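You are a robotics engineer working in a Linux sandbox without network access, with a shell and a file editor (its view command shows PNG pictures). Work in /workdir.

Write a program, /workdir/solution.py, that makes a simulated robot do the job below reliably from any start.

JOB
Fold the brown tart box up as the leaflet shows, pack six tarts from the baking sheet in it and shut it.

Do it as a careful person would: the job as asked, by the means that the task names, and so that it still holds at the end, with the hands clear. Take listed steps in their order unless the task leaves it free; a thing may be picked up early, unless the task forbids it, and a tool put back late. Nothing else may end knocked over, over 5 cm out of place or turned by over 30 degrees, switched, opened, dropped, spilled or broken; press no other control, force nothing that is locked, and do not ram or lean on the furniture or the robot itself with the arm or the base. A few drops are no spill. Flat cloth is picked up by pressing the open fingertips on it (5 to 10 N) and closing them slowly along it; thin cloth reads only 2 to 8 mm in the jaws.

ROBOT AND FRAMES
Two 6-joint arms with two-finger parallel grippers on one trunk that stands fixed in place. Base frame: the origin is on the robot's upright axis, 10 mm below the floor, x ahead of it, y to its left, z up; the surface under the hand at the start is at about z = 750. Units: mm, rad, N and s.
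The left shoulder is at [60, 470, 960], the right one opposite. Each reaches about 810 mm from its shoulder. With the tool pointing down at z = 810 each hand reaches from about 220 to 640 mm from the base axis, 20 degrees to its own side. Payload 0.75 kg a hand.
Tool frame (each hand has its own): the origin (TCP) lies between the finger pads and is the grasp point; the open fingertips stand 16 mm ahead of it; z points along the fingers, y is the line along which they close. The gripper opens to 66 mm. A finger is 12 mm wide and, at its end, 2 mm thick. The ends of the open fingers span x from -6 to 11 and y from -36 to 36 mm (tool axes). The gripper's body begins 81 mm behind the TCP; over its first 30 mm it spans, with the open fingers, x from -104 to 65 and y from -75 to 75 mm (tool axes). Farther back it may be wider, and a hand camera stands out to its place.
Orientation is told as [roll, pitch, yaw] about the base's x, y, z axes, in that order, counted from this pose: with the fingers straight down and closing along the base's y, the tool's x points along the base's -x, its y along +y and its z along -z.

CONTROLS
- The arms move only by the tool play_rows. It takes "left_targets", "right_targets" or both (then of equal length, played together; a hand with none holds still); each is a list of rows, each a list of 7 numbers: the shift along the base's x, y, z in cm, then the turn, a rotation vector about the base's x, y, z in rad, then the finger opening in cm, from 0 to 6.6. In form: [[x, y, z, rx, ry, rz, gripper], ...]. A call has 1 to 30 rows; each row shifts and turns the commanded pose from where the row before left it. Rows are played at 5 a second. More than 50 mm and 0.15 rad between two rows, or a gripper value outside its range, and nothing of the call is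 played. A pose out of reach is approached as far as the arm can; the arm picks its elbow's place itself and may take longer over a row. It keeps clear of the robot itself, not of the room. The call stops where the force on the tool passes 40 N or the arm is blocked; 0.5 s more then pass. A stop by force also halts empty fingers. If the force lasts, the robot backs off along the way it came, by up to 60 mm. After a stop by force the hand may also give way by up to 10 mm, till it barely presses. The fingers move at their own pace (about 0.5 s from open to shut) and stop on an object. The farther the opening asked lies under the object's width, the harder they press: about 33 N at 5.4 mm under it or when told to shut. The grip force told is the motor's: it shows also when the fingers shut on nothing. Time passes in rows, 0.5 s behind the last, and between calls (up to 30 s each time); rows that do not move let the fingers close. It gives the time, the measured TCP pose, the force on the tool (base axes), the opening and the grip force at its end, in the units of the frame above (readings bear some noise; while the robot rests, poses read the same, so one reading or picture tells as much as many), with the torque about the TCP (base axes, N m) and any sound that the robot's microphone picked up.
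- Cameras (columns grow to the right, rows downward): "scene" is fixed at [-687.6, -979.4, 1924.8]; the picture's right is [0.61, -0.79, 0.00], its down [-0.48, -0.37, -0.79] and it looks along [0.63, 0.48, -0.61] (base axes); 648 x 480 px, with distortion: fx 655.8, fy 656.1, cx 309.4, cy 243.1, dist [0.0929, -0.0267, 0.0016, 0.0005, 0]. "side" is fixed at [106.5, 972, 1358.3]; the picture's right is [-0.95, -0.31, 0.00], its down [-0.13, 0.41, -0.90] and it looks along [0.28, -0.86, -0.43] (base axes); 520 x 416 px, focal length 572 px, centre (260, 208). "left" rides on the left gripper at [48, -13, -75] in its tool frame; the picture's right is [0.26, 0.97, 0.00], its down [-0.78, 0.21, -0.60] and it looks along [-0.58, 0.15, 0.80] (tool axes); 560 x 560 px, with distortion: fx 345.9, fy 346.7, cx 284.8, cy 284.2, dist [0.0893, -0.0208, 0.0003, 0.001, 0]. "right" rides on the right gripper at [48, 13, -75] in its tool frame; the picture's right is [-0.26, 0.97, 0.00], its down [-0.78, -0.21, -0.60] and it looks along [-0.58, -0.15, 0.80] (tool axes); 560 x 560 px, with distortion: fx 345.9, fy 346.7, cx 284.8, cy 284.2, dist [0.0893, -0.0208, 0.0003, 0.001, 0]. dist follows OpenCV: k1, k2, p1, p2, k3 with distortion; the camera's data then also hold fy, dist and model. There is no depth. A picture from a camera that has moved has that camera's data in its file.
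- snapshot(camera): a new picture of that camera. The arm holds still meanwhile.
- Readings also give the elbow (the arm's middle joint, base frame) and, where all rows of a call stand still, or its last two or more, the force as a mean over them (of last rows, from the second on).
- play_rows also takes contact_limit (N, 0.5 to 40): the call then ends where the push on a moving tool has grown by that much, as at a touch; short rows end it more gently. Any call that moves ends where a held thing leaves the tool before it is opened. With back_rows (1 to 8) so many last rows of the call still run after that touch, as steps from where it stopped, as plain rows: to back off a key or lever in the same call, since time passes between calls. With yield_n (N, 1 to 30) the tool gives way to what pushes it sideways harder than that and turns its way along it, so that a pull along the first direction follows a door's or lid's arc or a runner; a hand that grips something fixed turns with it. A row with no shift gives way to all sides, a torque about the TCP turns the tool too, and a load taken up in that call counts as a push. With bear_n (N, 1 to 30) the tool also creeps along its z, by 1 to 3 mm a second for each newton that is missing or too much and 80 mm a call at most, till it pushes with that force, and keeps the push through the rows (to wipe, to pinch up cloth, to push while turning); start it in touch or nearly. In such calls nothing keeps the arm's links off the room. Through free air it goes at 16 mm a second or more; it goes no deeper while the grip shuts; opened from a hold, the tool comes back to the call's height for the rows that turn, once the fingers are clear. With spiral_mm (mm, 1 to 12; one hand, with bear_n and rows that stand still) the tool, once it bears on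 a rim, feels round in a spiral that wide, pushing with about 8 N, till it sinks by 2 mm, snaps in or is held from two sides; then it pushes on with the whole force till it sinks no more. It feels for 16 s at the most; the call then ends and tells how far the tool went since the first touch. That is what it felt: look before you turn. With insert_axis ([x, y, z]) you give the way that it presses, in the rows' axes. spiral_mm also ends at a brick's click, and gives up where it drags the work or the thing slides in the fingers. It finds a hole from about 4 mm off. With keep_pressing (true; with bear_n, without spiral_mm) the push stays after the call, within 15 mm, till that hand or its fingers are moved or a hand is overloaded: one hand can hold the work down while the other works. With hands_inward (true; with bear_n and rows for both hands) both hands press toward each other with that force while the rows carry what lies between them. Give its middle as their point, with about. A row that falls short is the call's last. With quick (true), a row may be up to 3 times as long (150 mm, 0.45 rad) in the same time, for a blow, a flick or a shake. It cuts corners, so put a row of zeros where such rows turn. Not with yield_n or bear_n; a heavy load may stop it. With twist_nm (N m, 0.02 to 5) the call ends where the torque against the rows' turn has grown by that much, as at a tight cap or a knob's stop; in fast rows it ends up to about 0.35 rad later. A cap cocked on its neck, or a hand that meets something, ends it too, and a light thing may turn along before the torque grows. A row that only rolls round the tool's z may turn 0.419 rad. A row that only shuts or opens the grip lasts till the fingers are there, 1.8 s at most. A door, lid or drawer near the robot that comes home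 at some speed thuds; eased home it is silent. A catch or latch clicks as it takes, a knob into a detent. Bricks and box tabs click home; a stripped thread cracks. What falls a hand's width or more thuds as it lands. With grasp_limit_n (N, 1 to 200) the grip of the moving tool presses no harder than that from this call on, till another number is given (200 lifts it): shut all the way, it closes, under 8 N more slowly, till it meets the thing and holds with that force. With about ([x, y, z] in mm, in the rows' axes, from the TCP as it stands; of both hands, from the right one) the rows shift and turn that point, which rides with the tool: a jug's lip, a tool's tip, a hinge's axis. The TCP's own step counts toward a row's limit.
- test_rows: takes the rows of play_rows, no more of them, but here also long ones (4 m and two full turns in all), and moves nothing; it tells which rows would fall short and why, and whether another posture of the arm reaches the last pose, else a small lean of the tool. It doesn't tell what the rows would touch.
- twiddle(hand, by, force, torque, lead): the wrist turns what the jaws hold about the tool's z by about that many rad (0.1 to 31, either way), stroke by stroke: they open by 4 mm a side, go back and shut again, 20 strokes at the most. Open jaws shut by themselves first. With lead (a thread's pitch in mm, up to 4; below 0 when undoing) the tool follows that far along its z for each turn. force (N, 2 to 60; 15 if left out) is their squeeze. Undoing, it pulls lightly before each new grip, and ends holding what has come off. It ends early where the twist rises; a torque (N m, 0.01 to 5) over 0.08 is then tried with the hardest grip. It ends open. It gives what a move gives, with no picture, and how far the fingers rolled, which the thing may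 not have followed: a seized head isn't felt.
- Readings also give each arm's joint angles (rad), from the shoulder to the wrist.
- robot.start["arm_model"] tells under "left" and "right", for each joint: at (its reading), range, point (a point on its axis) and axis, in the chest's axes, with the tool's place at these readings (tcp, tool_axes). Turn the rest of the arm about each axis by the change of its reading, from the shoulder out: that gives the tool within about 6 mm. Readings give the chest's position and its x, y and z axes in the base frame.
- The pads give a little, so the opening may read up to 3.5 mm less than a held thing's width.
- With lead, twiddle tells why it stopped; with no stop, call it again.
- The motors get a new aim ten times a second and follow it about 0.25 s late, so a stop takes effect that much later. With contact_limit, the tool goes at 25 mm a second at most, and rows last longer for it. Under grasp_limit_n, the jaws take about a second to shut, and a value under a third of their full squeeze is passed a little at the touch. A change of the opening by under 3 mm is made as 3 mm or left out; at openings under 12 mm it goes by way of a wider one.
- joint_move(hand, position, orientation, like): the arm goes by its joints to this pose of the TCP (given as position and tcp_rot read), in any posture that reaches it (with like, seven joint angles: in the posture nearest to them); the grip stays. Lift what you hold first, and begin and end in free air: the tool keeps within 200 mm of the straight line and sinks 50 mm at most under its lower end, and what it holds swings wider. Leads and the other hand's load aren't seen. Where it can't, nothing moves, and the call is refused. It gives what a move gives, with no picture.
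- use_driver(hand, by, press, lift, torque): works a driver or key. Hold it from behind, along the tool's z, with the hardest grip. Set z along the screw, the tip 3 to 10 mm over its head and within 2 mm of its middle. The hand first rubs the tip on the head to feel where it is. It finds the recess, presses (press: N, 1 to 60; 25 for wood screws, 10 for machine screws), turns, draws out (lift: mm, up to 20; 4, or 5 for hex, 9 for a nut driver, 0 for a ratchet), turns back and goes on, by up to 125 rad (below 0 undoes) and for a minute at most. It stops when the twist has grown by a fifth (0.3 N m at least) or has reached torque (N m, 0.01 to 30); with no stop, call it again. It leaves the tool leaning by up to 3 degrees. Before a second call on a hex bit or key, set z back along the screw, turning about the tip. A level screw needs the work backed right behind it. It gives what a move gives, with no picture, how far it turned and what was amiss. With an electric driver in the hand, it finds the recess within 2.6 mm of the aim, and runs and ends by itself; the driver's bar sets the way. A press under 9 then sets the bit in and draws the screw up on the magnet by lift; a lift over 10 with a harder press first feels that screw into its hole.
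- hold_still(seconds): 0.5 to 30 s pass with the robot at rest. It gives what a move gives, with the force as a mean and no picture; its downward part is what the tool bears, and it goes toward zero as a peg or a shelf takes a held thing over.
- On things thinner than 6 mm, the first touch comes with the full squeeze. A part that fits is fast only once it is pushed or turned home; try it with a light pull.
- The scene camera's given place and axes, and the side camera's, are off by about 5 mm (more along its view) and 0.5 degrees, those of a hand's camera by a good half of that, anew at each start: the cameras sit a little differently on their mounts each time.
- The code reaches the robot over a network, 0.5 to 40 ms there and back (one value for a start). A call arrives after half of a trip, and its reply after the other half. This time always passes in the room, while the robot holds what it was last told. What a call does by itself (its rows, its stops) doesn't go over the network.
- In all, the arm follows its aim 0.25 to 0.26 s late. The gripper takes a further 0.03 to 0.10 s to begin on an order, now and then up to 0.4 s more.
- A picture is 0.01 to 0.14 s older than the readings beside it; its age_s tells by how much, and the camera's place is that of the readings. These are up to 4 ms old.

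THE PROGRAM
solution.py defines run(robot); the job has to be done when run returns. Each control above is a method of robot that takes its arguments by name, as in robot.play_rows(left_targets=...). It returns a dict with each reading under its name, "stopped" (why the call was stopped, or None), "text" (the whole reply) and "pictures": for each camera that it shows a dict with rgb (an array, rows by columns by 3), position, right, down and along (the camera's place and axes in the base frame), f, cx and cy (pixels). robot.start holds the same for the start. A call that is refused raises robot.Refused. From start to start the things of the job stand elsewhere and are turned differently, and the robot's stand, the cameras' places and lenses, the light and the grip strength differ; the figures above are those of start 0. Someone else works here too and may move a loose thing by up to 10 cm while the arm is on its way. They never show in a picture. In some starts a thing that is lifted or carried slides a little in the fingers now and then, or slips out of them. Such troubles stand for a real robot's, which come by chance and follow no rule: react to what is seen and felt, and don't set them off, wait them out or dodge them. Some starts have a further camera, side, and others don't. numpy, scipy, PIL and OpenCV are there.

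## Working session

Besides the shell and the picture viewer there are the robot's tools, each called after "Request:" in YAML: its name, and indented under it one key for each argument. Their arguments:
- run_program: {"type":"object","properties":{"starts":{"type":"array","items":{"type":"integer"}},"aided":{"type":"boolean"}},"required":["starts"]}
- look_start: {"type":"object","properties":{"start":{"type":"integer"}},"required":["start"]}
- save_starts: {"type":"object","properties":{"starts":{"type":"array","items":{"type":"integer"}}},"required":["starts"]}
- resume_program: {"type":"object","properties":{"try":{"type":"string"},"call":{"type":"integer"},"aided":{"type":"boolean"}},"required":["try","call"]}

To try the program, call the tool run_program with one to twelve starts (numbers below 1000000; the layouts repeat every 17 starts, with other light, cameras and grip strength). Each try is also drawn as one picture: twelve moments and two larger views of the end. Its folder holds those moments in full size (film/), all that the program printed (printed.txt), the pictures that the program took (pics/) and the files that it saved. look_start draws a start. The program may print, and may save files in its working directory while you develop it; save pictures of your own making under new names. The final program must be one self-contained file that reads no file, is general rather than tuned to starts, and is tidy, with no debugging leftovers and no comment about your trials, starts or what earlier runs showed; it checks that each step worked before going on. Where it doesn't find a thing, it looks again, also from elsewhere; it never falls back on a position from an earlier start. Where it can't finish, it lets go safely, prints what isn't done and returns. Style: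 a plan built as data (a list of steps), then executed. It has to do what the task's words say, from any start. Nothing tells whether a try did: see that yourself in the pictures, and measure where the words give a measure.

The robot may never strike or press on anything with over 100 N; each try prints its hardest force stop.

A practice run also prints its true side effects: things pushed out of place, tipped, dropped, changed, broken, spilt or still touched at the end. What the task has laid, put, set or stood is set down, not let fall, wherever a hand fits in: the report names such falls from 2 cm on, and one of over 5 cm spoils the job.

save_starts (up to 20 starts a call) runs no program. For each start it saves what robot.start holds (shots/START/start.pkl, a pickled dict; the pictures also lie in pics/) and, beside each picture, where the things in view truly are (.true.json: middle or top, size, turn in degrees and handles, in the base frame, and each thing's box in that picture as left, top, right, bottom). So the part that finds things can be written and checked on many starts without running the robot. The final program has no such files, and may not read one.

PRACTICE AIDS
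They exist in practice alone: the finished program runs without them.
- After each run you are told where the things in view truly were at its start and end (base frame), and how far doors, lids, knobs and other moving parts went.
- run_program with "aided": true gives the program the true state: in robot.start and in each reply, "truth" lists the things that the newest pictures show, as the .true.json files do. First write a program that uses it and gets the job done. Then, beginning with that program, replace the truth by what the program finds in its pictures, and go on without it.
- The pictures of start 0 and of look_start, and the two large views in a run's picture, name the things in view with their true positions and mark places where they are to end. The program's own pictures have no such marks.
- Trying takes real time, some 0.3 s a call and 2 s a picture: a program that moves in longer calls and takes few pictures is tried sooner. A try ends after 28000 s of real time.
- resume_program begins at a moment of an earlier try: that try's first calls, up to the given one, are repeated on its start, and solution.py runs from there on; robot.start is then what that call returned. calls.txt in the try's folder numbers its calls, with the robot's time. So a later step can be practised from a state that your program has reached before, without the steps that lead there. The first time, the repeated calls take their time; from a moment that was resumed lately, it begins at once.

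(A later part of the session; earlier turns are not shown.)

```bash
cd /workdir && cat src/a_arm.py src/e_bench.py
```

```text
import contextlib
import copy
import itertools
import re
from dataclasses import dataclass, field, replace

import cv2
import numpy as np
from scipy.optimize import least_squares
from scipy.spatial.distance import cdist
from scipy.spatial.transform import Rotation

X, Y, Z = np.eye(3)
DOWN = np.diag([-1.0, 1.0, -1.0])
HANDS = ("left", "right")


class Failed(Exception):
    """A step could not be done."""


class Stopped(Exception):
    """The robot ended a move early."""


class Unreachable(Exception):
    """No posture of the arm gives the pose."""


def vec(*values):
    return np.array(values, float)


def cos(degrees):
    return np.cos(np.radians(degrees))


def sin(degrees):
    return np.sin(np.radians(degrees))


def heading(degrees):
    return vec(cos(degrees), sin(degrees), 0)


def spin(rotation_vector):
    return cv2.Rodrigues(np.asarray(rotation_vector, float))[0]


def turn(axis, degrees):
    return spin(np.radians(degrees) * axis)


def rotation_vector(matrix):
    return Rotation.from_matrix(matrix).as_rotvec()


def unit(vectors):
    return vectors / np.linalg.norm(vectors, axis=-1, keepdims=True)


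def camera_axes(picture):
    return Rotation.from_matrix(np.c_[picture["right"], picture["down"], picture["along"]]).as_matrix()


def tool(yaw, tilt=0.0, toward=0.0):
    """Tool axes: the hand camera looks toward `yaw`; the fingers lean by `tilt` to point toward `toward`."""
    return turn(heading(toward - 90), tilt) @ turn(Z, yaw) @ DOWN


@dataclass
class Pose:
    """The point between the fingertips, the tool axes, the opening, and a force to bear with at `lever` along y."""
    p: np.ndarray
    R: np.ndarray
    gap: float
    force: np.ndarray = field(default_factory=lambda: np.zeros(3))
    lever: float = 0.0

    def moved(self, way, **changes):
        return replace(self, p=self.p + way, **changes)

    def up(self, height, **changes):
        return self.moved(height * Z, force=np.zeros(3), **changes)

    def back(self, distance):
        return self.moved(-distance * self.R[:, 2])

    def fingertips(self):
        return self.p + np.outer((-0.5, 0.5), self.gap * self.R[:, 1])


# ---------------------------------------------------------------- the arms

UPPER_ARM, FOREARM, WRIST_TO_TCP, TCP_TO_TIPS = vec(59.55, 0, 300), 300.0, 199.8, 16.0
JOINT_RANGE = np.array([[-3.05, 3.05], [-1.81, 1.22], [0.04, 3.1], [-3.05, 3.05], [-1.83, 2.19], [-3.05, 3.05]])
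JOINT_STIFFNESS = vec(65, 330, 300, 15, 55, 15)
JOINT_FRICTION = vec(3.5, 12, 7, 15, 6, 15) / 1000
USUAL_POSTURE = vec(0, 0, 1, 0, 1, 0)
ROBOT_FRONT, ROBOT_DECK = 174.0, 850.0


class Arm:
    """Kinematics of one arm, with its calibration and a model of its sag and friction."""

    def __init__(self, name):
        self.name = name
        self.side = 1.0 if name == "right" else -1.0
        self.shoulder = vec(60, -470 * self.side, 960)
        self.errors = np.zeros(15)
        self.offsets, self.shift = self.errors[:6], self.errors[6:9]
        self.direction, self.travel, self.trim = np.zeros(6), np.zeros(6), 0.0
        self.lag = np.c_[np.zeros(6), vec(0, 0.003, 0.002, 0.04, 0.02, 0), -JOINT_FRICTION, np.zeros(6)]
        spreads = ((0, 0), (0.002, 0.001), (0.004, 0.002), (0.03, 0.01), (0.02, 0.005), (0, 0))
        self.lag_covariance = np.array([np.diag([0.006, sag, 0.004, load]) ** 2 for sag, load in spreads])

    def links(self, q):
        """Points on the six joint axes, the axes, the TCP and the tool axes."""
        waist = spin(self.side * q[0] * Z)
        upper = waist @ spin(q[1] * Y)
        fore = upper @ spin(q[2] * Y)
        rolled = fore @ spin(self.side * q[3] * Z)
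        R = rolled @ spin(q[4] * Y) @ spin(self.side * q[5] * Z)
        elbow = self.shoulder + upper @ UPPER_ARM
        wrist = elbow + FOREARM * fore[:, 2]
        points = np.array([self.shoulder, self.shoulder, elbow, wrist, wrist, wrist])
        axes = np.array([self.side * Z, waist[:, 1], waist[:, 1], self.side * fore[:, 2], rolled[:, 1],
                         self.side * R[:, 2]])
        return points, axes, wrist + WRIST_TO_TCP * R[:, 2], R

    def joints(self, tcp, R, near):
        wrist = tcp - WRIST_TO_TCP * R[:, 2] - self.shoulder
        upper, crank = np.linalg.norm(UPPER_ARM), np.arctan2(UPPER_ARM[0], UPPER_ARM[2])
        cosine = (wrist @ wrist - upper ** 2 - FOREARM ** 2) / (2 * upper * FOREARM)
        if abs(cosine) > 1:
            raise Unreachable
        bend, waist = np.arccos(cosine), np.arctan2(wrist[1], wrist[0])
        shoulder = (np.arctan2(np.hypot(wrist[0], wrist[1]), wrist[2]) - crank
                    - np.arctan2(FOREARM * np.sin(bend), upper + FOREARM * cosine))
        M = (spin(waist * Z) @ spin((shoulder + bend + crank) * Y)).T @ R
        options = []
        for flip in (1, -1):
            q = vec(self.side * waist, shoulder, bend + crank,
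                    self.side * np.arctan2(flip * M[1, 2], flip * M[0, 2]), flip * np.arccos(np.clip(M[2, 2], -1, 1)),
                    self.side * np.arctan2(flip * M[2, 1], -flip * M[2, 0]))
            if (q > JOINT_RANGE[:, 0]).all() and (q < JOINT_RANGE[:, 1]).all():
                options.append(q)
        if not options:
            raise Unreachable
        return min(options, key=lambda q: np.abs(q - near) @ [1, 1, 1, 2, 1, 1])

    def solve(self, pose, near):
        """The joint readings at which the fingertips truly stand at the pose."""
        return self.joints(pose.p - TCP_TO_TIPS * pose.R[:, 2] - self.shift, pose.R, near) - self.offsets

    def ease(self, q):
        """Roughly how many mm the hand may still move before it is out of reach or the wrist has to flip."""
        q = q + self.offsets
        stretch = np.linalg.norm(self.links(q)[0][3] - self.shoulder)
        return min(2 * (598 - stretch), stretch - 215, 200 * (abs(q[4]) - 0.2),
                   200 * (q - JOINT_RANGE[:, 0]).min() - 10, 200 * (JOINT_RANGE[:, 1] - q).min() - 10)

    def tips(self, q=None):
        _, _, tcp, R = self.links((self.q if q is None else q) + self.offsets)
        return Pose(tcp + self.shift + TCP_TO_TIPS * R[:, 2], R, self.gap)

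    def camera(self, q, errors=None):
        """The hand camera's true place and axes, given the errors of the joints, the shoulder and the mount."""
        errors = self.errors if errors is None else errors
        _, _, tcp, R = self.links(q + errors[:6])
        return tcp + errors[6:9] + R @ (self.mount[0] + errors[9:12]), R @ spin(errors[12:]) @ self.mount[1]

    def find_mount(self, picture):
        _, _, tcp, R = self.links(self.q)
        self.mount = (picture["position"] - tcp) @ R, R.T @ camera_axes(picture)

    def read(self, reply):
        q = np.array(reply[self.name + "_joint angles"])[[0, 1, 3, 4, 5, 6]]
        points, axes, tcp, _ = self.links(q)
        jacobian = np.cross(axes, tcp - points)[:3].T
        finer = np.linalg.lstsq(jacobian, reply[self.name + "_position"] - tcp, rcond=0.05)[0]
        self.q = q + np.r_[np.clip(finer, -0.001, 0.001), 0, 0, 0]
        self.gap = reply[self.name + "_finger_gap"]
        self.grip = reply[self.name + "_gripper_force"]
        self.force = np.array(reply[self.name + "_ft_force"])

    def lag_terms(self, q, direction):
        points, axes, _, R = self.links(q)
        shoulder, elbow, wrist = points[1:4]
        centres = np.array([0.3 * shoulder + 0.7 * elbow, 0.65 * elbow + 0.35 * wrist, 0.17 * elbow + 0.83 * wrist,
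                            wrist + R @ vec(0, 0, 47), wrist + R @ vec(10, 0, 105)])
        carried = np.triu(np.ones((6, 5)), -1) * vec(0.79, 0.32, 0.41, 0.115, 0.59)
        arms = carried @ centres - carried.sum(1)[:, None] * points
        weight = 9.81e-3 * (arms[:, 0] * axes[:, 1] - arms[:, 1] * axes[:, 0])
        return np.c_[np.ones(6), weight, direction, direction * (np.abs(weight) - [0, 6, 3, 0, 0, 0])]

    def command(self, q, pose):
        """The TCP pose to ask for, so that the soft joints come to q and bear with the pose's force."""
        step, self.planned = q - self.planned, q
        self.travel = np.where(step * self.direction >= 0, self.travel, 0) + np.abs(step)
        self.direction = np.clip(self.direction + step / 0.002, -1, 1)
        direction = self.direction.copy()
        if pose.force[2] < -3:
            direction[1] = 0.6 + 0.4 * direction[1]
        points, axes, tcp, R = self.links(q)
        torque = np.cross(axes, tcp + R @ vec(0, pose.lever, TCP_TO_TIPS) - points) @ pose.force * (1 + self.trim) / 1000
        self.asked = q - (self.lag_terms(q, direction) * self.lag).sum(1) + torque / JOINT_STIFFNESS
        return self.links(self.asked)[2:]

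    def lose_track(self):
        """Reckon the commanded pose from the readings, as at the start or after a stop."""
        self.planned, self.goal, self.anchored, self.direction = self.q, self.tips(), False, np.zeros(6)
        self.aim = self.command(self.q, self.goal)

    def regulate(self):
        """Trim a firm press by what the motors tell, so that it is neither too slight nor near the force stop."""
        press = -self.goal.force[2]
        change = min(max(press - self.force[2], 0), max(29, press + 6) - np.linalg.norm(self.force))
        self.trim = np.clip(self.trim + change / press, -0.5, 0.4) if press > 15 else 0.0

    def learn(self):
        """Refine sag and friction from where a move through free air has come to rest."""
        for j, terms in enumerate(self.lag_terms(self.q, self.direction)):
            miss = self.q[j] - self.asked[j] - self.lag[j] @ terms
            if self.travel[j] > 0.03 and abs(miss) < 0.08:
                spread = self.lag_covariance[j] @ terms
                gain = spread / (terms @ spread + 0.002 ** 2)
                self.lag[j] += gain * miss
                self.lag_covariance[j] -= np.outer(gain, spread)

    def line(self, start, goal, q, speed):
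        """Joint postures and poses, one for each row, along the straight way from start to goal."""
        swing = rotation_vector(goal.R @ start.R.T)
        rows = int(max(np.linalg.norm(goal.p - start.p), 100 * np.linalg.norm(swing), abs(goal.gap - start.gap) / 2,
                       np.linalg.norm(goal.force - start.force)) / speed) + 1
        path = []
        for t in np.arange(1, rows + 1) / rows:
            pose = Pose(start.p + t * (goal.p - start.p), spin(t * swing) @ start.R, start.gap + t * (goal.gap - start.gap),
                        start.force + t * (goal.force - start.force), start.lever + t * (goal.lever - start.lever))
            before, q = q, self.solve(pose, q)
            parts = int(np.abs(q - before).max() / 0.15) + 1
            path += [(before + (q - before) * (k + 1) / parts, pose) for k in range(parts)]
        return path


class Mover:
    """Plays paths on the robot and keeps track of what each arm was last told."""

    def __init__(self, robot):
        self.robot = robot
        self.arms, self.clicks = {name: Arm(name) for name in HANDS}, 0
        self.take(robot.start)
        for arm in self.arms.values():
            arm.lose_track()

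    def take(self, reply):
        self.reply = reply
        self.clicks += sum(line.count("click") for line in reply["text"].splitlines() if line.startswith("heard"))
        for arm in self.arms.values():
            arm.read(reply)

    def anchor(self, arm):
        """Make the commanded pose a known one, a little above where the hand is in free air."""
        tcp, R = arm.links(arm.q)[2:]
        with contextlib.suppress(self.robot.Refused):
            self.take(self.robot.joint_move(hand=arm.name, position=(tcp + 15 * Z).tolist(),
                                            orientation=Rotation.from_matrix(R @ DOWN).as_euler("xyz").tolist(),
                                            like=np.insert(arm.q, 2, 0).tolist()))
            arm.aim, arm.planned, arm.goal, arm.anchored = (tcp + 15 * Z, R), arm.q, arm.tips(), True

    def play(self, arm, path, holding=False, **options):
        """Play the path; unless something is being carried, go on where the robot merely misses a thing in the jaws."""
        rows, places = [], []
        for place, (q, pose) in enumerate(path):
            aim = arm.command(q, pose)
            shift, swing = aim[0] - arm.aim[0], rotation_vector(aim[1] @ arm.aim[1].T)
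            parts = int(max(np.linalg.norm(shift) / 48, np.linalg.norm(swing) / 0.145)) + 1
            rows += [np.r_[shift / 10 / parts, swing / parts, np.clip(pose.gap, 0, 66) / 10].tolist()] * parts
            places += [place] * parts
            arm.aim, arm.goal = aim, pose
        for first in range(0, len(rows), 30):
            self.take(self.robot.play_rows(**{arm.name + "_targets": rows[first:first + 30]}, **options))
            reason = self.reply["stopped"] or ("the arm fell short" if "out of reach" in self.reply["text"] else "")
            if reason:
                for each in self.arms.values():
                    each.lose_track()
                if holding or "left the tool" not in reason:
                    raise Stopped(reason)
                row = re.search(r"in row (\d+)", self.reply["text"])
                done = min(first + (int(row.group(1)) if row else 30), len(rows))
                rest = path[places[done - 1]:]
                return self.play(arm, arm.line(arm.goal, rest[0][1], arm.q, 5) + rest[1:], **options)
        arm.regulate()

    def glide(self, arm, *poses, speed=6, **options):
        """Go through the poses in straight lines, by `speed` mm a row."""
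        path, start = [(arm.planned, None)], arm.goal
        for pose in poses:
            path += arm.line(start, pose, path[-1][0], speed)
            start = pose
        self.play(arm, path[1:], **options)

    def swing(self, arm, route, pose):
        """Go through free air along the postures of the route, the last of which gives the pose."""
        postures = route[:1]
        for q in route[1:]:
            way = np.linalg.norm(arm.tips(q).p - arm.tips(postures[-1]).p)
            postures += list(np.linspace(postures[-1], q, int(max(np.abs(q - postures[-1]).max() / 0.13, way / 35)) + 2))[1:]
        postures.insert(-1, 0.3 * postures[-2] + 0.7 * postures[-1])
        self.play(arm, [(q, pose) for q in postures[1:]])
        arm.learn()


# ---------------------------------------------------------------- moving among things

def block(*spans):
    return np.array(list(itertools.product(*(np.linspace(a, b, int((b - a) / 40) + 2) for a, b in spans))))


HAND_BODY = np.r_[block((-30, 30), (-75, 75), (-151, -97)), block((-106, -40), (-22, 22), (-151, -104)),
                  block((40, 65), (-25, 25), (-111, -84)), block((-30, 30), (-32, 32), (-246, -190))]


def hand_points(pose):
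    return pose.p + np.r_[HAND_BODY, finger(pose.gap, 1, step=36), finger(pose.gap, -1, step=36)] @ pose.R.T


def aimed(place, target, yaw):
    """An open hand at the place whose camera has the target in clear view."""
    way = unit(target - 50 * heading(yaw) - place)
    return Pose(place, tool(yaw, np.degrees(np.arccos(-way[2])), np.degrees(np.arctan2(way[1], way[0]))), 66)


class Bench(Mover):
    """The robot at its table: it knows the room and the box, and finds ways clear of them."""

    def __init__(self, robot):
        super().__init__(robot)
        self.left, self.right = self.arms["left"], self.arms["right"]
        self.room, self.box, self.first_views = Room(745.0), None, {}
        for arm in self.arms.values():
            picture = self.robot.snapshot(camera=arm.name)["pictures"][arm.name]
            arm.find_mount(picture)
            self.first_views[arm.name] = View(picture, arm)
            self.anchor(arm)

    def other(self, arm):
        return self.left if arm is self.right else self.right

    def clearance(self, arm, q, gap, over_sheet=SHEET_HEIGHT):
        """How far the hand is from the things on the table and from the robot's own deck."""
        _, _, tcp, R = arm.links(q)
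        as_read = hand_points(Pose(tcp + TCP_TO_TIPS * R[:, 2], R, gap))
        return min(self.room.clearance(hand_points(replace(arm.tips(q), gap=gap)), over_sheet),
                   np.maximum(as_read[:, 0] - ROBOT_FRONT, as_read[:, 2] - ROBOT_DECK).min(),
                   np.maximum(np.hypot(*(as_read - arm.shoulder).T[:2]) - 105, as_read[:, 2] - 1030).min())

    def free_air(self, arm, q):
        points = hand_points(arm.tips(q))
        gaps = [self.clearance(arm, q, arm.gap), points[:, 2].min() - self.room.level - 10,
                cdist(points, hand_points(self.other(arm).tips())).min() - 20]
        if self.box:
            card = self.box.cloud()
            gaps.append(np.maximum(cdist(points[:, :2], card[:, :2]) - 20, points[:, 2:] - card[:, 2]).min())
        return min(gaps)

    def travel(self, arm, pose, near=USUAL_POSTURE):
        """Go to the pose by the joints, with the arm raised on the way as far as is needed."""
        if not arm.anchored:
            self.anchor(arm)
        start, goal = arm.planned, arm.solve(pose, near)
        wanted = min(25, self.free_air(arm, start), self.free_air(arm, goal)) - 3
        routes = []
        for lift in (0, 0.1, 0.2, 0.35, 0.5):
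            raised = [np.clip(q - lift * vec(0, 1, 0.3, 0, 0, 0), *JOINT_RANGE.T) for q in (start, goal)] if lift else []
            route = [start, *raised, goal]
            room = min(self.free_air(arm, q) for a, b in zip(route, route[1:])
                       for q in np.linspace(a, b, int(np.abs(b - a) @ [12, 12, 10, 4, 4, 2]) + 2))
            routes.append((room, -lift, route))
            if room >= wanted:
                break
        self.swing(arm, max(routes)[2], pose)

    def park(self, arm):
        pose = Pose(vec(300, -400 * arm.side, self.room.level + 260), tool(20 * arm.side), 66)
        if np.linalg.norm(arm.goal.p - pose.p) > 40:
            self.travel(arm, pose)

    def back_off(self):
        """Let go, and lift both hands clear of whatever they are at."""
        for _, arm in itertools.product(range(4), (self.right, self.left)):
            here = arm.tips()
            if here.p[2] < self.room.level + 170:
                eased = here.up(4, gap=min(arm.gap + 8, 66))
                clear = eased.back(45).up(15)
                with contextlib.suppress(Stopped, Unreachable):
                    self.glide(arm, eased, clear, clear.up(max(self.room.level + 190 - clear.p[2], 0)), speed=10, grasp_limit_n=200)

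    def picture(self, arm):
        self.take(self.robot.hold_still(seconds=0.5))
        return View(self.robot.snapshot(camera=arm.name)["pictures"][arm.name], arm)

    def views_from(self, arm, poses):
        for pose in poses:
            try:
                self.travel(arm, pose)
                yield self.picture(arm)
            except Stopped:
                self.back_off()

    def foreseen(self, arm, pose):
        """The edges of the box that the camera would have in view from the pose."""
        view = copy.copy(self.first_views[arm.name])
        view.eye, view.axes = arm.camera(arm.solve(pose, USUAL_POSTURE))
        return view.edges(self.box, 1)

    def comfortable(self, arm, pose):
        try:
            q = arm.solve(pose, USUAL_POSTURE)
        except Unreachable:
            return False
        return arm.ease(q) > 10 and self.free_air(arm, q) > 20

    # ------------------------------------------------------------ the first look round

    def overviews(self, arm):
        places = {"right": ((230, -250, 0), (330, -520, 80), (240, -480, 0), (370, -90, -90), (260, -60, 10)),
                  "left": ((330, 420, -70), (250, 300, 0), (270, 100, 0), (400, 120, 50))}
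        return [Pose(vec(x, y, self.room.level + 290), tool(yaw), 66) for x, y, yaw in places[arm.name]]

    def calibration_poses(self, arm, count):
        """Poses as unlike each other as can be, from which much of the blank's outline is seen."""
        options = []
        for x, y, height, yaw in itertools.product((250, 340, 430), range(-550, 351, 100), (130, 250), range(-135, 136, 45)):
            place = vec(x, y, self.room.level + height)
            along = np.clip(0.6 * self.box.local(place)[1], -200, 90)
            pose = aimed(place, self.box.origin + along * heading(self.box.yaw + 90), yaw)
            if pose.R[2, 2] < -cos(48) and self.comfortable(arm, pose):
                q = arm.solve(pose, USUAL_POSTURE)
                if abs(q[3]) < 1.6 and abs(q[5]) < 2.2 and looseness(self.foreseen(arm, pose).slope).trace() < 2.5:
                    options.append((q * [3, 1.5, 1.5, 1.5, 1.5, 1], pose))
        chosen = options[:1]
        while len(chosen) < min(count, len(options)):
            chosen.append(max(options, key=lambda option: min(np.linalg.norm(option[0] - q) for q, _ in chosen)))
        return [pose for _, pose in sorted(chosen, key=lambda option: option[0][5])]

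    def find_blank(self, views):
        """The best of the places at which the pictures may show the flat blank."""
        places = [(merit(place, [view]), place) for view in views
                  for place in likely_places(Box(vec(350, -200, self.room.level), 0), view) if sight_blank(view, place)]
        if not places:
            raise Failed("the flat box is not to be seen")
        return max(places, key=lambda place: place[0])[1]

    def survey(self):
        """Look round, and once more if the pictures do not agree, as when a thing has been moved meanwhile."""
        with contextlib.suppress(Failed):
            return self.look_round()
        self.look_round()

    def look_round(self):
        """Find the blank, calibrate both arms on its outline, and map the table."""
        views, sightings, self.box = [], [], None
        for arm in (self.right, self.left):
            self.park(self.other(arm))
            first = list(self.views_from(arm, self.overviews(arm)))
            self.box = self.box or self.find_blank(first)
            for view in itertools.chain(first, self.views_from(arm, self.calibration_poses(arm, 9))):
                views.append(view)
                if sighting := sight_blank(view, self.box):
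                    sightings.append(sighting)
                    self.box, _ = calibrate(self.arms, self.box, sightings)
        for reach in (12, 4):
            sightings = [sighting for view in views if (sighting := sight_blank(view, self.box, reach))]
            self.box, misfits = calibrate(self.arms, self.box, sightings)
        dbg('survey', self.box.origin, round(self.box.yaw, 1), [sum(s.view.arm is a for s in sightings) for a in (self.right, self.left)], np.sort(misfits)[-4:])  # DEV
        if min(sum(each.view.arm is arm for each in sightings) for arm in self.arms.values()) < 6 or misfits.max() > 15:
            raise Failed("the pictures of the flat box do not agree")
        for view in views:
            view.eye, view.axes = view.arm.camera(view.q)
        room = Room(self.box.origin[2])
        room.chart(views, self.box)
        self.room = room
```

```bash
cd /workdir && cat dev/e21.py src/z_dev.py dev/r2.py dev/r5.py dev/r6.py dev/mk.sh; cat src/b_box.py
```

```text
def run(robot):
    L=Logger(robot); m=Packer(L); m.survey(); save_state(m,1); a=m.right; m.number=0
    for name,sqs in (('far side',(22,6,14,6,22,14)),('near side',(6,22,14,6))):
      for sq in sqs:
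        try:
            m.prepare(lambda an:fold_face(an,name,174,57)); rest=L.truth[name]['now']
            if rest>3: break
            P=PANELS[name]; S=Stroke(P.crease,P.outward,P.length,0,57,steepest=37,press=25)
            mv=S.picking(174); mv=mv[:-4]; d=11.5-S.inside; S.inside=11.5
            mv=[replace(x,poses=[q.moved(-d*S.out) for q in x.poses]) for x in mv]
            pairs=np.array(S.lifting(174)); g=S.inside+S.length-14
            mv[-1]=jaws('right',g,sq,0.5)
            felt=Felt(np.zeros(3)); seen={None:True}
            for x in mv:
                if x.when not in seen: seen[x.when]=x.when(felt)
                if seen[x.when]: m.do(x,felt)
            def st():
                t=m.box.local(a.tips().fingertips())-vec(*P.crease,0); t=t[np.argsort(t@S.out)]; an=L.truth[name]['now']; t[:,2]+=2.8-t[0,2]
                F=a.force@turn(Z,m.box.yaw)
                return f"|a{an:.1f} h{(t[1,2]-1.5-P.length*sin(an))/cos(an)+1.5:.1f} g{a.gap:.1f} {a.grip:.0f} F{F@S.out:.0f},{F[1]:.0f},{F[2]:.0f} y{t[1,1]-t[0,1]:.1f}"
            o=['~',name[0],sq,st()]; end='held'
            for an in np.r_[7,9,11,np.arange(12,22,.5),np.arange(22,34,1)]:
                q=S.pinched(an,np.interp(an,*pairs.T),9)
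                m.do(Move('right',[replace(q,gap=g,force=-24*(Z+.15*S.out))],15,sq),felt)
                if a.grip<2 and a.gap<g+3: end='SLIP'; break
                o.append(st())
            det(*o[:4],*o[4:][-3:],end)
            for x in S.release([(an,np.interp(an,*pairs.T))]): m.do(x,felt)
            m.look({name:3})
        except (Stopped,Failed,Unreachable) as e: det('~!!',str(e)[:40]); m.back_off(); m.look({})


# ---------------------------------------------------------------- DEV ONLY
import os, pickle, time, traceback, builtins
np.set_printoptions(precision=1, suppress=True, linewidth=200)
def short(n):
    if not n.startswith('brown'): return n
    return n[15:].replace('left','far').replace('right','near').replace('lid ','') or 'floor'
def abbr(k): return {'front wall':'c1','wall top':'c2','inner wall':'c3','back wall':'c4'}.get(k) or (''.join(w[0] for w in k.split()).upper() if ' ' in k else k)
class Logger:
    def __init__(s,robot):
        s._r=robot; s.start=robot.start; s.Refused=robot.Refused; s._f=open('log.pkl','wb'); s.n=0; s.truth={}; s.old={}; s._put('start',{},robot.start)
    def _put(s,name,kw,o):
        for t in o.get('truth',[]): s.truth[short(t['name'])]=t
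        s.tarts=[t for t in o.get('truth',[]) if t['name']=='tart']
        for l in o['text'].split('\n') if name not in ('start','snapshot') else []:
            if l and not l.startswith(('left_','right_','clock','chest','right joints','left joints','stops so')): dbg(f'#{s.n} TEXT',l[:130])
        e={k:v for k,v in o.items() if k not in('pictures','text')}
        e['pictures']={c:{**p,'rgb':cv2.imencode('.jpg',p['rgb'],[1,97,cv2.IMWRITE_JPEG_SAMPLING_FACTOR,cv2.IMWRITE_JPEG_SAMPLING_FACTOR_444])[1]} for c,p in o.get('pictures',{}).items()}
        pickle.dump((name,kw,e),s._f); s._f.flush()
    def __getattr__(s,name):
        def f(**kw):
            s.n+=1
            o=getattr(s._r,name)(**kw); s._put(name,kw,o); return o
        return f
    def state(s):
        if 'floor' not in s.truth: return ''
        b=s.truth['floor']; now={k:round(t['now']) for k,t in s.truth.items() if 'now' in t}; now['box']=(*map(int,b['centre'][:2]),round((b['yaw'])%360-180))+((b['tilt'],) if b['tilt'] else ()); old=s.old; s.old=now
        return ' '.join(f"{abbr(k)}={v}".replace(' ','') for k,v in now.items() if old.get(k,0)!=v)
_dbg=open('dbg.txt','w')
def dbg(*a): _dbg.write(' '.join(map(str,a))+'\n'); _dbg.flush()
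def true_box(T,z):
    b=T['floor']; box=Box(vec(*b['centre'][:2],z),b['yaw']%360-180)
    for k in PANELS: box.angles[k]=T.get(k,{}).get('now',0.0)
    return box
_det=open('det.txt','w')
_dbg0=dbg
def det(*a): _det.write(' '.join(map(str,a))+'\n'); _det.flush()
def dbg(*a): _dbg0(*a); det(*a)
def _off(s,box):
    if 'floor' not in s.robot.truth: return ''
    B=true_box(s.robot.truth,box.origin[2]); return f"off {B.local(box.origin)[:2].round()} {box.yaw-B.yaw:.0f}"
def _report(s,box,views,creases):
    T=s.robot.truth; tr=lambda k:T.get(k,{}).get('now',0.0); s.robot.state()
    dbg(f'#{s.robot.n} look',box.origin[:2].round(),round(box.yaw),'%.0f/%.0f'%agreement(box,views),s.off(box),*[f"{abbr(k)}={box.angles[k]:.0f}"+(f"({tr(k):.0f})" if T else '') for k in CREASES if k in creases or T and abs(box.angles[k]-tr(k))>6])
def _show(s,a,move,felt):
    n=s.number; t=a.tips(); R=turn(Z,s.box.yaw)
    if move.poses or move.gap is not None: det(f"   #{s.robot.n} {a.name[0]}{n}",s.box.local(t.p).round(),'e',felt.miss.round(),'z',np.sort(felt.fingertips[-1][:,2]),'F',(a.force@R).round(),f'g {a.gap:.0f}/{a.goal.gap:.0f} {a.grip:.0f}',s.robot.state(),*(['O',felt.offset] if any(move.heed) else []))
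Folder.off,Folder.report,Folder.show=_off,_report,_show
def save_state(m,k):
    pickle.dump(dict(n=m.robot.n,k=k,next=PLAN[min(k,len(PLAN)-1)].name,box=(m.box.origin,m.box.yaw,m.box.angles),room={a:np.float16(b) if a[:4]=='from' else b for a,b in vars(m.room).items() if a!='grid'},
      arms={h:(a.errors,a.lag,a.lag_covariance) for h,a in m.arms.items()},truth=m.robot.truth),open(f'state{k}.pkl','wb'))
def load_state(m,S):
    m.box=Box(*S['box']); m.room=Room(S['room']['level']); vars(m.room).update({a:np.float32(b) if a[:4]=='from' else b for a,b in S['room'].items()})
    for h,a in m.arms.items(): a.errors[:],a.lag,a.lag_covariance=S['arms'][h]
def dev_run(robot,last=99):
    import glob
    first=0; L=Logger(robot); S=None
    if robot.start['clock']>1:
        key=np.r_[robot.start['left_position'],robot.start['right_position'],robot.start['clock']]
        d,f=min((np.abs(np.load(f)-key)@[1,1,1,1,1,1,.01],f) for f in glob.glob('/workdir/runs/*/key*.npy'))
        S=pickle.load(open(f.replace('key','state').replace('npy','pkl'),'rb')); first=S['k']; L.n=S['n']; L.truth={**S['truth'],**L.truth}; dbg('resumed',f[14:],round(d,1)); pickle.dump(S,open('first.pkl','wb')); pickle.dump(S,open('state1.pkl','wb'))
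    m=WORKER(L); t0=time.time(); c0=time.process_time()
    if S:
        load_state(m,S)
        if 'next' in S: first=[s.name for s in PLAN].index(S['next'])
        elif first>14: first+=1
        if first>15: m.lock(LOCKED_TRAY)
        if first>22: m.empty=False
    for k,step in list(enumerate(PLAN))[first:last+1]:
        dbg(f'-- {k} {step.name} #{L.n} t={m.reply["clock"]:.0f}')
        try: step.action(m,*step.details)
        except Failed as e: dbg('FAILED',e); break
        save_state(m,k+1); np.save(f'key{k+1}.npy',np.r_[m.reply['left_position'],m.reply['right_position'],m.reply['clock']])
    dbg(f'end #{L.n} t={m.reply["clock"]:.0f} real {time.time()-t0:.0f} cpu {time.process_time()-c0:.0f}')
def _rt(s,tarts):
    o=''
    if s.robot.tarts:
        B=true_box(s.robot.truth,s.robot.truth['floor']['foot_top_z'][0])
        o=' '.join('(%.0f,%.0f,%.0f%s)'%(*B.local(np.array(t['centre'])),f",T{t['tilt']}" if t['tilt'] else '') for t in s.robot.tarts if within_walls(B.local(np.array(t['centre'])))>0 or t['tilt'])
    dbg(f'#{s.robot.n} tarts',len(tarts)); det('   in',*[s.box.local(t)[:2].round() for t in tarts],'|',*[f'{x*100:.0f}' for x in SCORES],'| true',o)
Packer.report_tarts=_rt
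WORKER=Packer
def run(robot): dev_run(robot)
def run(robot): dev_run(robot,14)

PLAN[1:]=[*[folding(f"fold the {side} up", {side: 85}, fold_face, side, 174, 57, 145, wanted=w, enough=w, tries=t) for side,w,t in zip(SIDES,(66,8),(5,1))],
  folding("break the wall top's crease", hood(20, 0), break_wall_top, wanted=17, enough=0, tries=3),
  folding("fold the far wing up", {'far wing': 20}, fold_face, 'far wing', 168, 48, wanted=8, enough=0, tries=3),
  folding("fold the flap up", {"flap": 20}, fold_face, "flap", 100, 26, wanted=8, enough=0, tries=3)]
WORKER=Packer
def run(robot): dev_run(robot)
cd /workdir; cat src/[a-z]_*.py $(for f in "$@"; do echo dev/$f; done) > solution.py


# ---------------------------------------------------------------- the box

CARD = 3.0


@dataclass
class Panel:
    """A face of the flat blank: the face it hangs on, a point of that crease, the way out from it, its outline."""
    parent: str
    crease: tuple
    outward: float
    outline: list

    @property
    def length(self):
        return max((np.array(self.outline) - self.crease) @ heading(self.outward)[:2])


def mirrored(points):
    return [(-x, y) for x, y in reversed(points)]


def blank():
    """The faces in the box's frame: x toward the far side, y toward the front, origin under the floor's middle."""
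    def both(half):
        return half + mirrored(half)

    panels = {
        "floor": Panel("", (0, 0), 0, both([(106.4, -81.6), (106.4, 81.6)])),
        "front wall": Panel("floor", (0, 81.6), 90, both([(108, 81.6), (108, 132.7)])),
        "wall top": Panel("front wall", (0, 132.7), 90, both([(104.2, 132.7), (103.8, 139.4)])),
        "inner wall": Panel("wall top", (0, 139.4), 90, both([(103.8, 139.4), (101.1, 186.8)])),
        "back wall": Panel("floor", (0, -81.6), -90, both([(106.5, -132.6), (106.5, -81.6)])),
        "lid": Panel("back wall", (0, -132.6), -90, both([(102.2, -285.6), (102.2, -132.6)])),
        "flap": Panel("lid", (0, -285.6), -90, both([(85.6, -328), (97.3, -285.6)])),
    }
    for name, sign in (("far", 1), ("near", -1)):
        def place(points):
            return points if sign > 0 else mirrored(points)

        ear = [(109.5, 78.2), (155.6, 78.2), (155.6, 116.5), (145.8, 136.1), (109.5, 136.1)]
        wing = [(102.2, -278.8), (145, -262), (145, -186), (136, -168.3), (125.2, -152.3), (112.9, -141.4), (102.2, -138.4)]
        side = [(106.4, -78.2), (157.6, -78.2), (157.6, 78.2), (106.4, 78.2)]
        panels[name + " side"] = Panel("floor", (106.4 * sign, 20 - 20 * sign), 90 - 90 * sign, place(side))
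        panels[name + " front ear"] = Panel(name + " side", (106.4 * sign, 78.2), 90, place(ear))
        panels[name + " back ear"] = Panel(name + " side", (106.4 * sign, -78.2), -90,
                                           place([(x, -y) for x, y in reversed(ear)]))
        panels[name + " wing"] = Panel("lid", (102.2 * sign, -224), 90 - 90 * sign, place(wing))
    return panels


PANELS = blank()
SIDES, WINGS = ("far side", "near side"), ("far wing", "near wing")
EARS = ("far front ear", "near front ear", "far back ear", "near back ear")
LOCKED_TRAY = dict.fromkeys((*SIDES, *EARS[:2], "front wall", "wall top", "inner wall"), 90.0)
BEARING_POINTS = np.array([(x * side, y, 0) for x, y in ((100, 75), (100, -75), (30, -210)) for side in (-1, 1)])


@dataclass
class Box:
    """Where the box is, and how far each crease is folded, in degrees."""
    origin: np.ndarray
    yaw: float
    angles: dict = field(default_factory=lambda: dict.fromkeys(PANELS, 0.0))

    def folded(self, folds):
        return replace(self, angles={**self.angles, **folds})

    def bent(self, locked):
        """The creases that may stand at any angle; folding a side bends its ears a little."""
        return [name for name, panel in PANELS.items() if name not in locked
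                and (self.angles[name] > 5 or name in EARS and self.angles[panel.parent] > 60)]

    def place(self, pose):
        """The pose, given in the box's frame, in the base frame."""
        R = turn(Z, self.yaw)
        return replace(pose, p=self.origin + R @ pose.p, R=R @ pose.R, force=R @ pose.force)

    def local(self, point):
        return (point - self.origin) @ turn(Z, self.yaw)

    def frames(self):
        """For each face, the rotation and shift that take its flat coordinates to the base frame."""
        frames = {"floor": (turn(Z, self.yaw), self.origin)}
        for name, panel in PANELS.items():
            if panel.parent:
                R, t = frames[panel.parent]
                fold, pivot = turn(heading(panel.outward - 90), self.angles[name]), vec(*panel.crease, CARD / 2)
                frames[name] = (R @ fold, t + R @ (pivot - fold @ pivot))
        return frames

    def hinges(self, frames):
        """A point on each crease, and its axis."""
        hinges = [(frames[panel.parent], panel) for panel in PANELS.values() if panel.parent]
        return (np.array([t + R @ vec(*panel.crease, CARD / 2) for (R, t), panel in hinges]),
                np.array([R @ heading(panel.outward - 90) for (R, _), panel in hinges]))

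    def corners(self):
        return {name: t + np.array(PANELS[name].outline) @ R[:, :2].T for name, (R, t) in self.frames().items()}

    def cloud(self):
        """Points spread over the edges and the diagonals of all faces."""
        return np.concatenate([np.linspace(a, b, int(np.linalg.norm(b - a) / 35) + 1, endpoint=False)
                               for corners in self.corners().values() for a, b in itertools.combinations(corners, 2)]
                              + list(self.corners().values()))

    def card_behind(self, eye, points):
        """How far beyond each point the line of sight first meets card."""
        nearest = np.full(len(points), np.inf)
        for name, (R, t) in self.frames().items():
            start, way = (eye - t) @ R, (points - eye) @ R
            corners = np.array(PANELS[name].outline)
            normals = (np.roll(corners, -1, 0) - corners) @ [[0, -1], [1, 0]]
            for level in (0, CARD):
                share = (level - start[2]) / way[:, 2]
                inside = (normals @ (start[:2] + share[:, None] * way[:, :2]).T
                          <= (normals * corners).sum(1)[:, None]).all(0)
                nearest = np.where(inside & (share > 0), np.minimum(nearest, share), nearest)
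        return (nearest - 1) * np.linalg.norm(points - eye, axis=1)
```

```bash
cd /workdir && for d in runs/080*; do echo $d; grep -E '^~|look' $d/det.txt | cut -c1-330; done
```

```text
runs/080_start23
~ f 22 |a0.0 h0.5 g60.1 20 F7,3,26 y0.7 |a18.9 h0.3 g58.9 17 F14,6,25 y-0.1 |a19.8 h0.2 g58.9 18 F15,6,25 y-0.2 |a20.5 h0.3 g58.5 17 F16,5,24 y-0.3 SLIP
#139 look [ 259. -219.] 0 293/303 off [ 5. -0.] 0 FS=6(5)
#152 look [ 377. -149.] 0 406/407 off [ 6. -2.] 0
#165 look [ 385. -148.] 0 404/406 off [ 5. -1.] 0
~!! there is no room for the hands
#171 look [ 385. -148.] 0 403/405 off [ 5. -1.] 0
~!! there is no room for the hands
#177 look [ 385. -148.] 0 407/409 off [ 5. -1.] 0
~!! there is no room for the hands
#183 look [ 385. -148.] 0 403/406 off [ 5. -1.] 0
~!! there is no room for the hands
#189 look [ 385. -148.] 0 404/406 off [ 5. -1.] 0
runs/080_start31
~ f 22 |a0.1 h0.2 g63.5 19 F4,-1,24 y-0.2 |a22.6 h-0.2 g61.6 19 F12,6,26 y-1.3 |a23.5 h-0.2 g61.6 18 F11,4,27 y-1.3 |a24.4 h-0.2 g61.6 18 F12,8,26 y-1.2 SLIP
#147 look [274. -81.] -15 258/263 off [1. 3.] 0 FS=8(8)
#160 look [384. -71.] -17 298/299 off [1. 2.] 0
#173 look [393. -81.] -17 302/303 off [1. 2.] 0
~ n 6 |a0.1 h0.3 g62.7 7 F3,0,26 y0.2 |a14.2 h0.6 g61.9 4 F9,-4,24 y-0.4 |a14.5 h0.6 g61.9 4 F9,-5,26 y-0.6 |a14.8 h0.6 g61.9 4 F6,3,27 y-0.7 SLIP
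#218 look [394. -81.] -17 417/435 off [1. 3.] 0 NS=2(0)
~!! stopped in row 1 (right hand): the force
#265 look [399. -81.] -16 323/323 off [1. 2.] 0
~ n 14 |a0.9 h0.1 g62.7 13 F4,-4,24 y0.3 |a14.6 h0.7 g60.8 12 F11,-7,27 y-2.0 |a15.5 h0.8 g60.8 11 F10,-6,26 y-2.3 |a16.1 h1.0 g60.8 11 F10,-3,27 y-2.3 SLIP
#316 look [404. -80.] -14 426/449 off [2. 3.] 0 NS=4(2)
~ n 6 |a2.0 h-0.8 g63.1 7 F5,-1,25 y-0.1 |a22.6 h-0.1 g61.6 5 F12,-6,28 y-3.4 |a23.7 h-0.2 g61.2 4 F12,-5,27 y-3.4 |a24.4 h-0.2 g61.2 5 F13,-7,28 y-3.5 held
#375 look [410. -80.] -11 428/445 off [2. 2.] -0 NS=11(9)
runs/080_start32
~ f 22 |a0.3 h0.0 g58.1 22 F7,8,26 y0.5 |a18.8 h-0.2 g57.1 19 F12,11,24 y-0.6 |a19.4 h-0.2 g56.9 18 F14,12,24 y-0.8 |a20.1 h-0.2 g56.9 18 F12,11,23 y-1.1 SLIP
#143 look [342. -67.] -19 292/293 off [0. 2.] 0 FS=5(5)
#157 look [ 394. -186.] -18 332/335 off [1. 2.] 1
~ n 6 |a0.1 h0.7 g62.3 7 F4,-6,24 y-0.3 |a15.2 h0.8 g61.4 5 F9,-5,25 y-0.8 |a15.2 h0.9 g61.4 5 F9,-4,26 y-0.7 |a15.8 h1.0 g61.4 5 F10,-6,27 y-0.8 SLIP
#203 look [ 395. -186.] -18 410/434 off [1. 1.] -0 NS=1(1)
~ n 22 |a1.0 h0.1 g61.9 22 F4,1,28 y0.0 |a14.8 h0.9 g54.7 14 F11,-5,26 y-1.5 |a15.4 h1.0 g54.7 14 F12,-5,27 y-1.4 |a16.0 h1.0 g54.7 14 F10,-5,26 y-1.6 SLIP
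#253 look [ 401. -187.] -17 412/435 off [1. 1.] -0 NS=2(2)
~ n 14 |a1.9 h-0.3 g62.5 12 F4,-7,22 y-0.1 |a25.5 h-0.1 g58.7 14 F11,-8,27 y-1.7 |a26.1 h-0.2 g58.5 13 F10,-5,26 y-1.8 |a26.6 h-0.2 g58.3 13 F10,-6,26 y-1.7 held
#313 look [ 406. -186.] -16 426/435 off [2. 2.] -0 NS=11(10)
```

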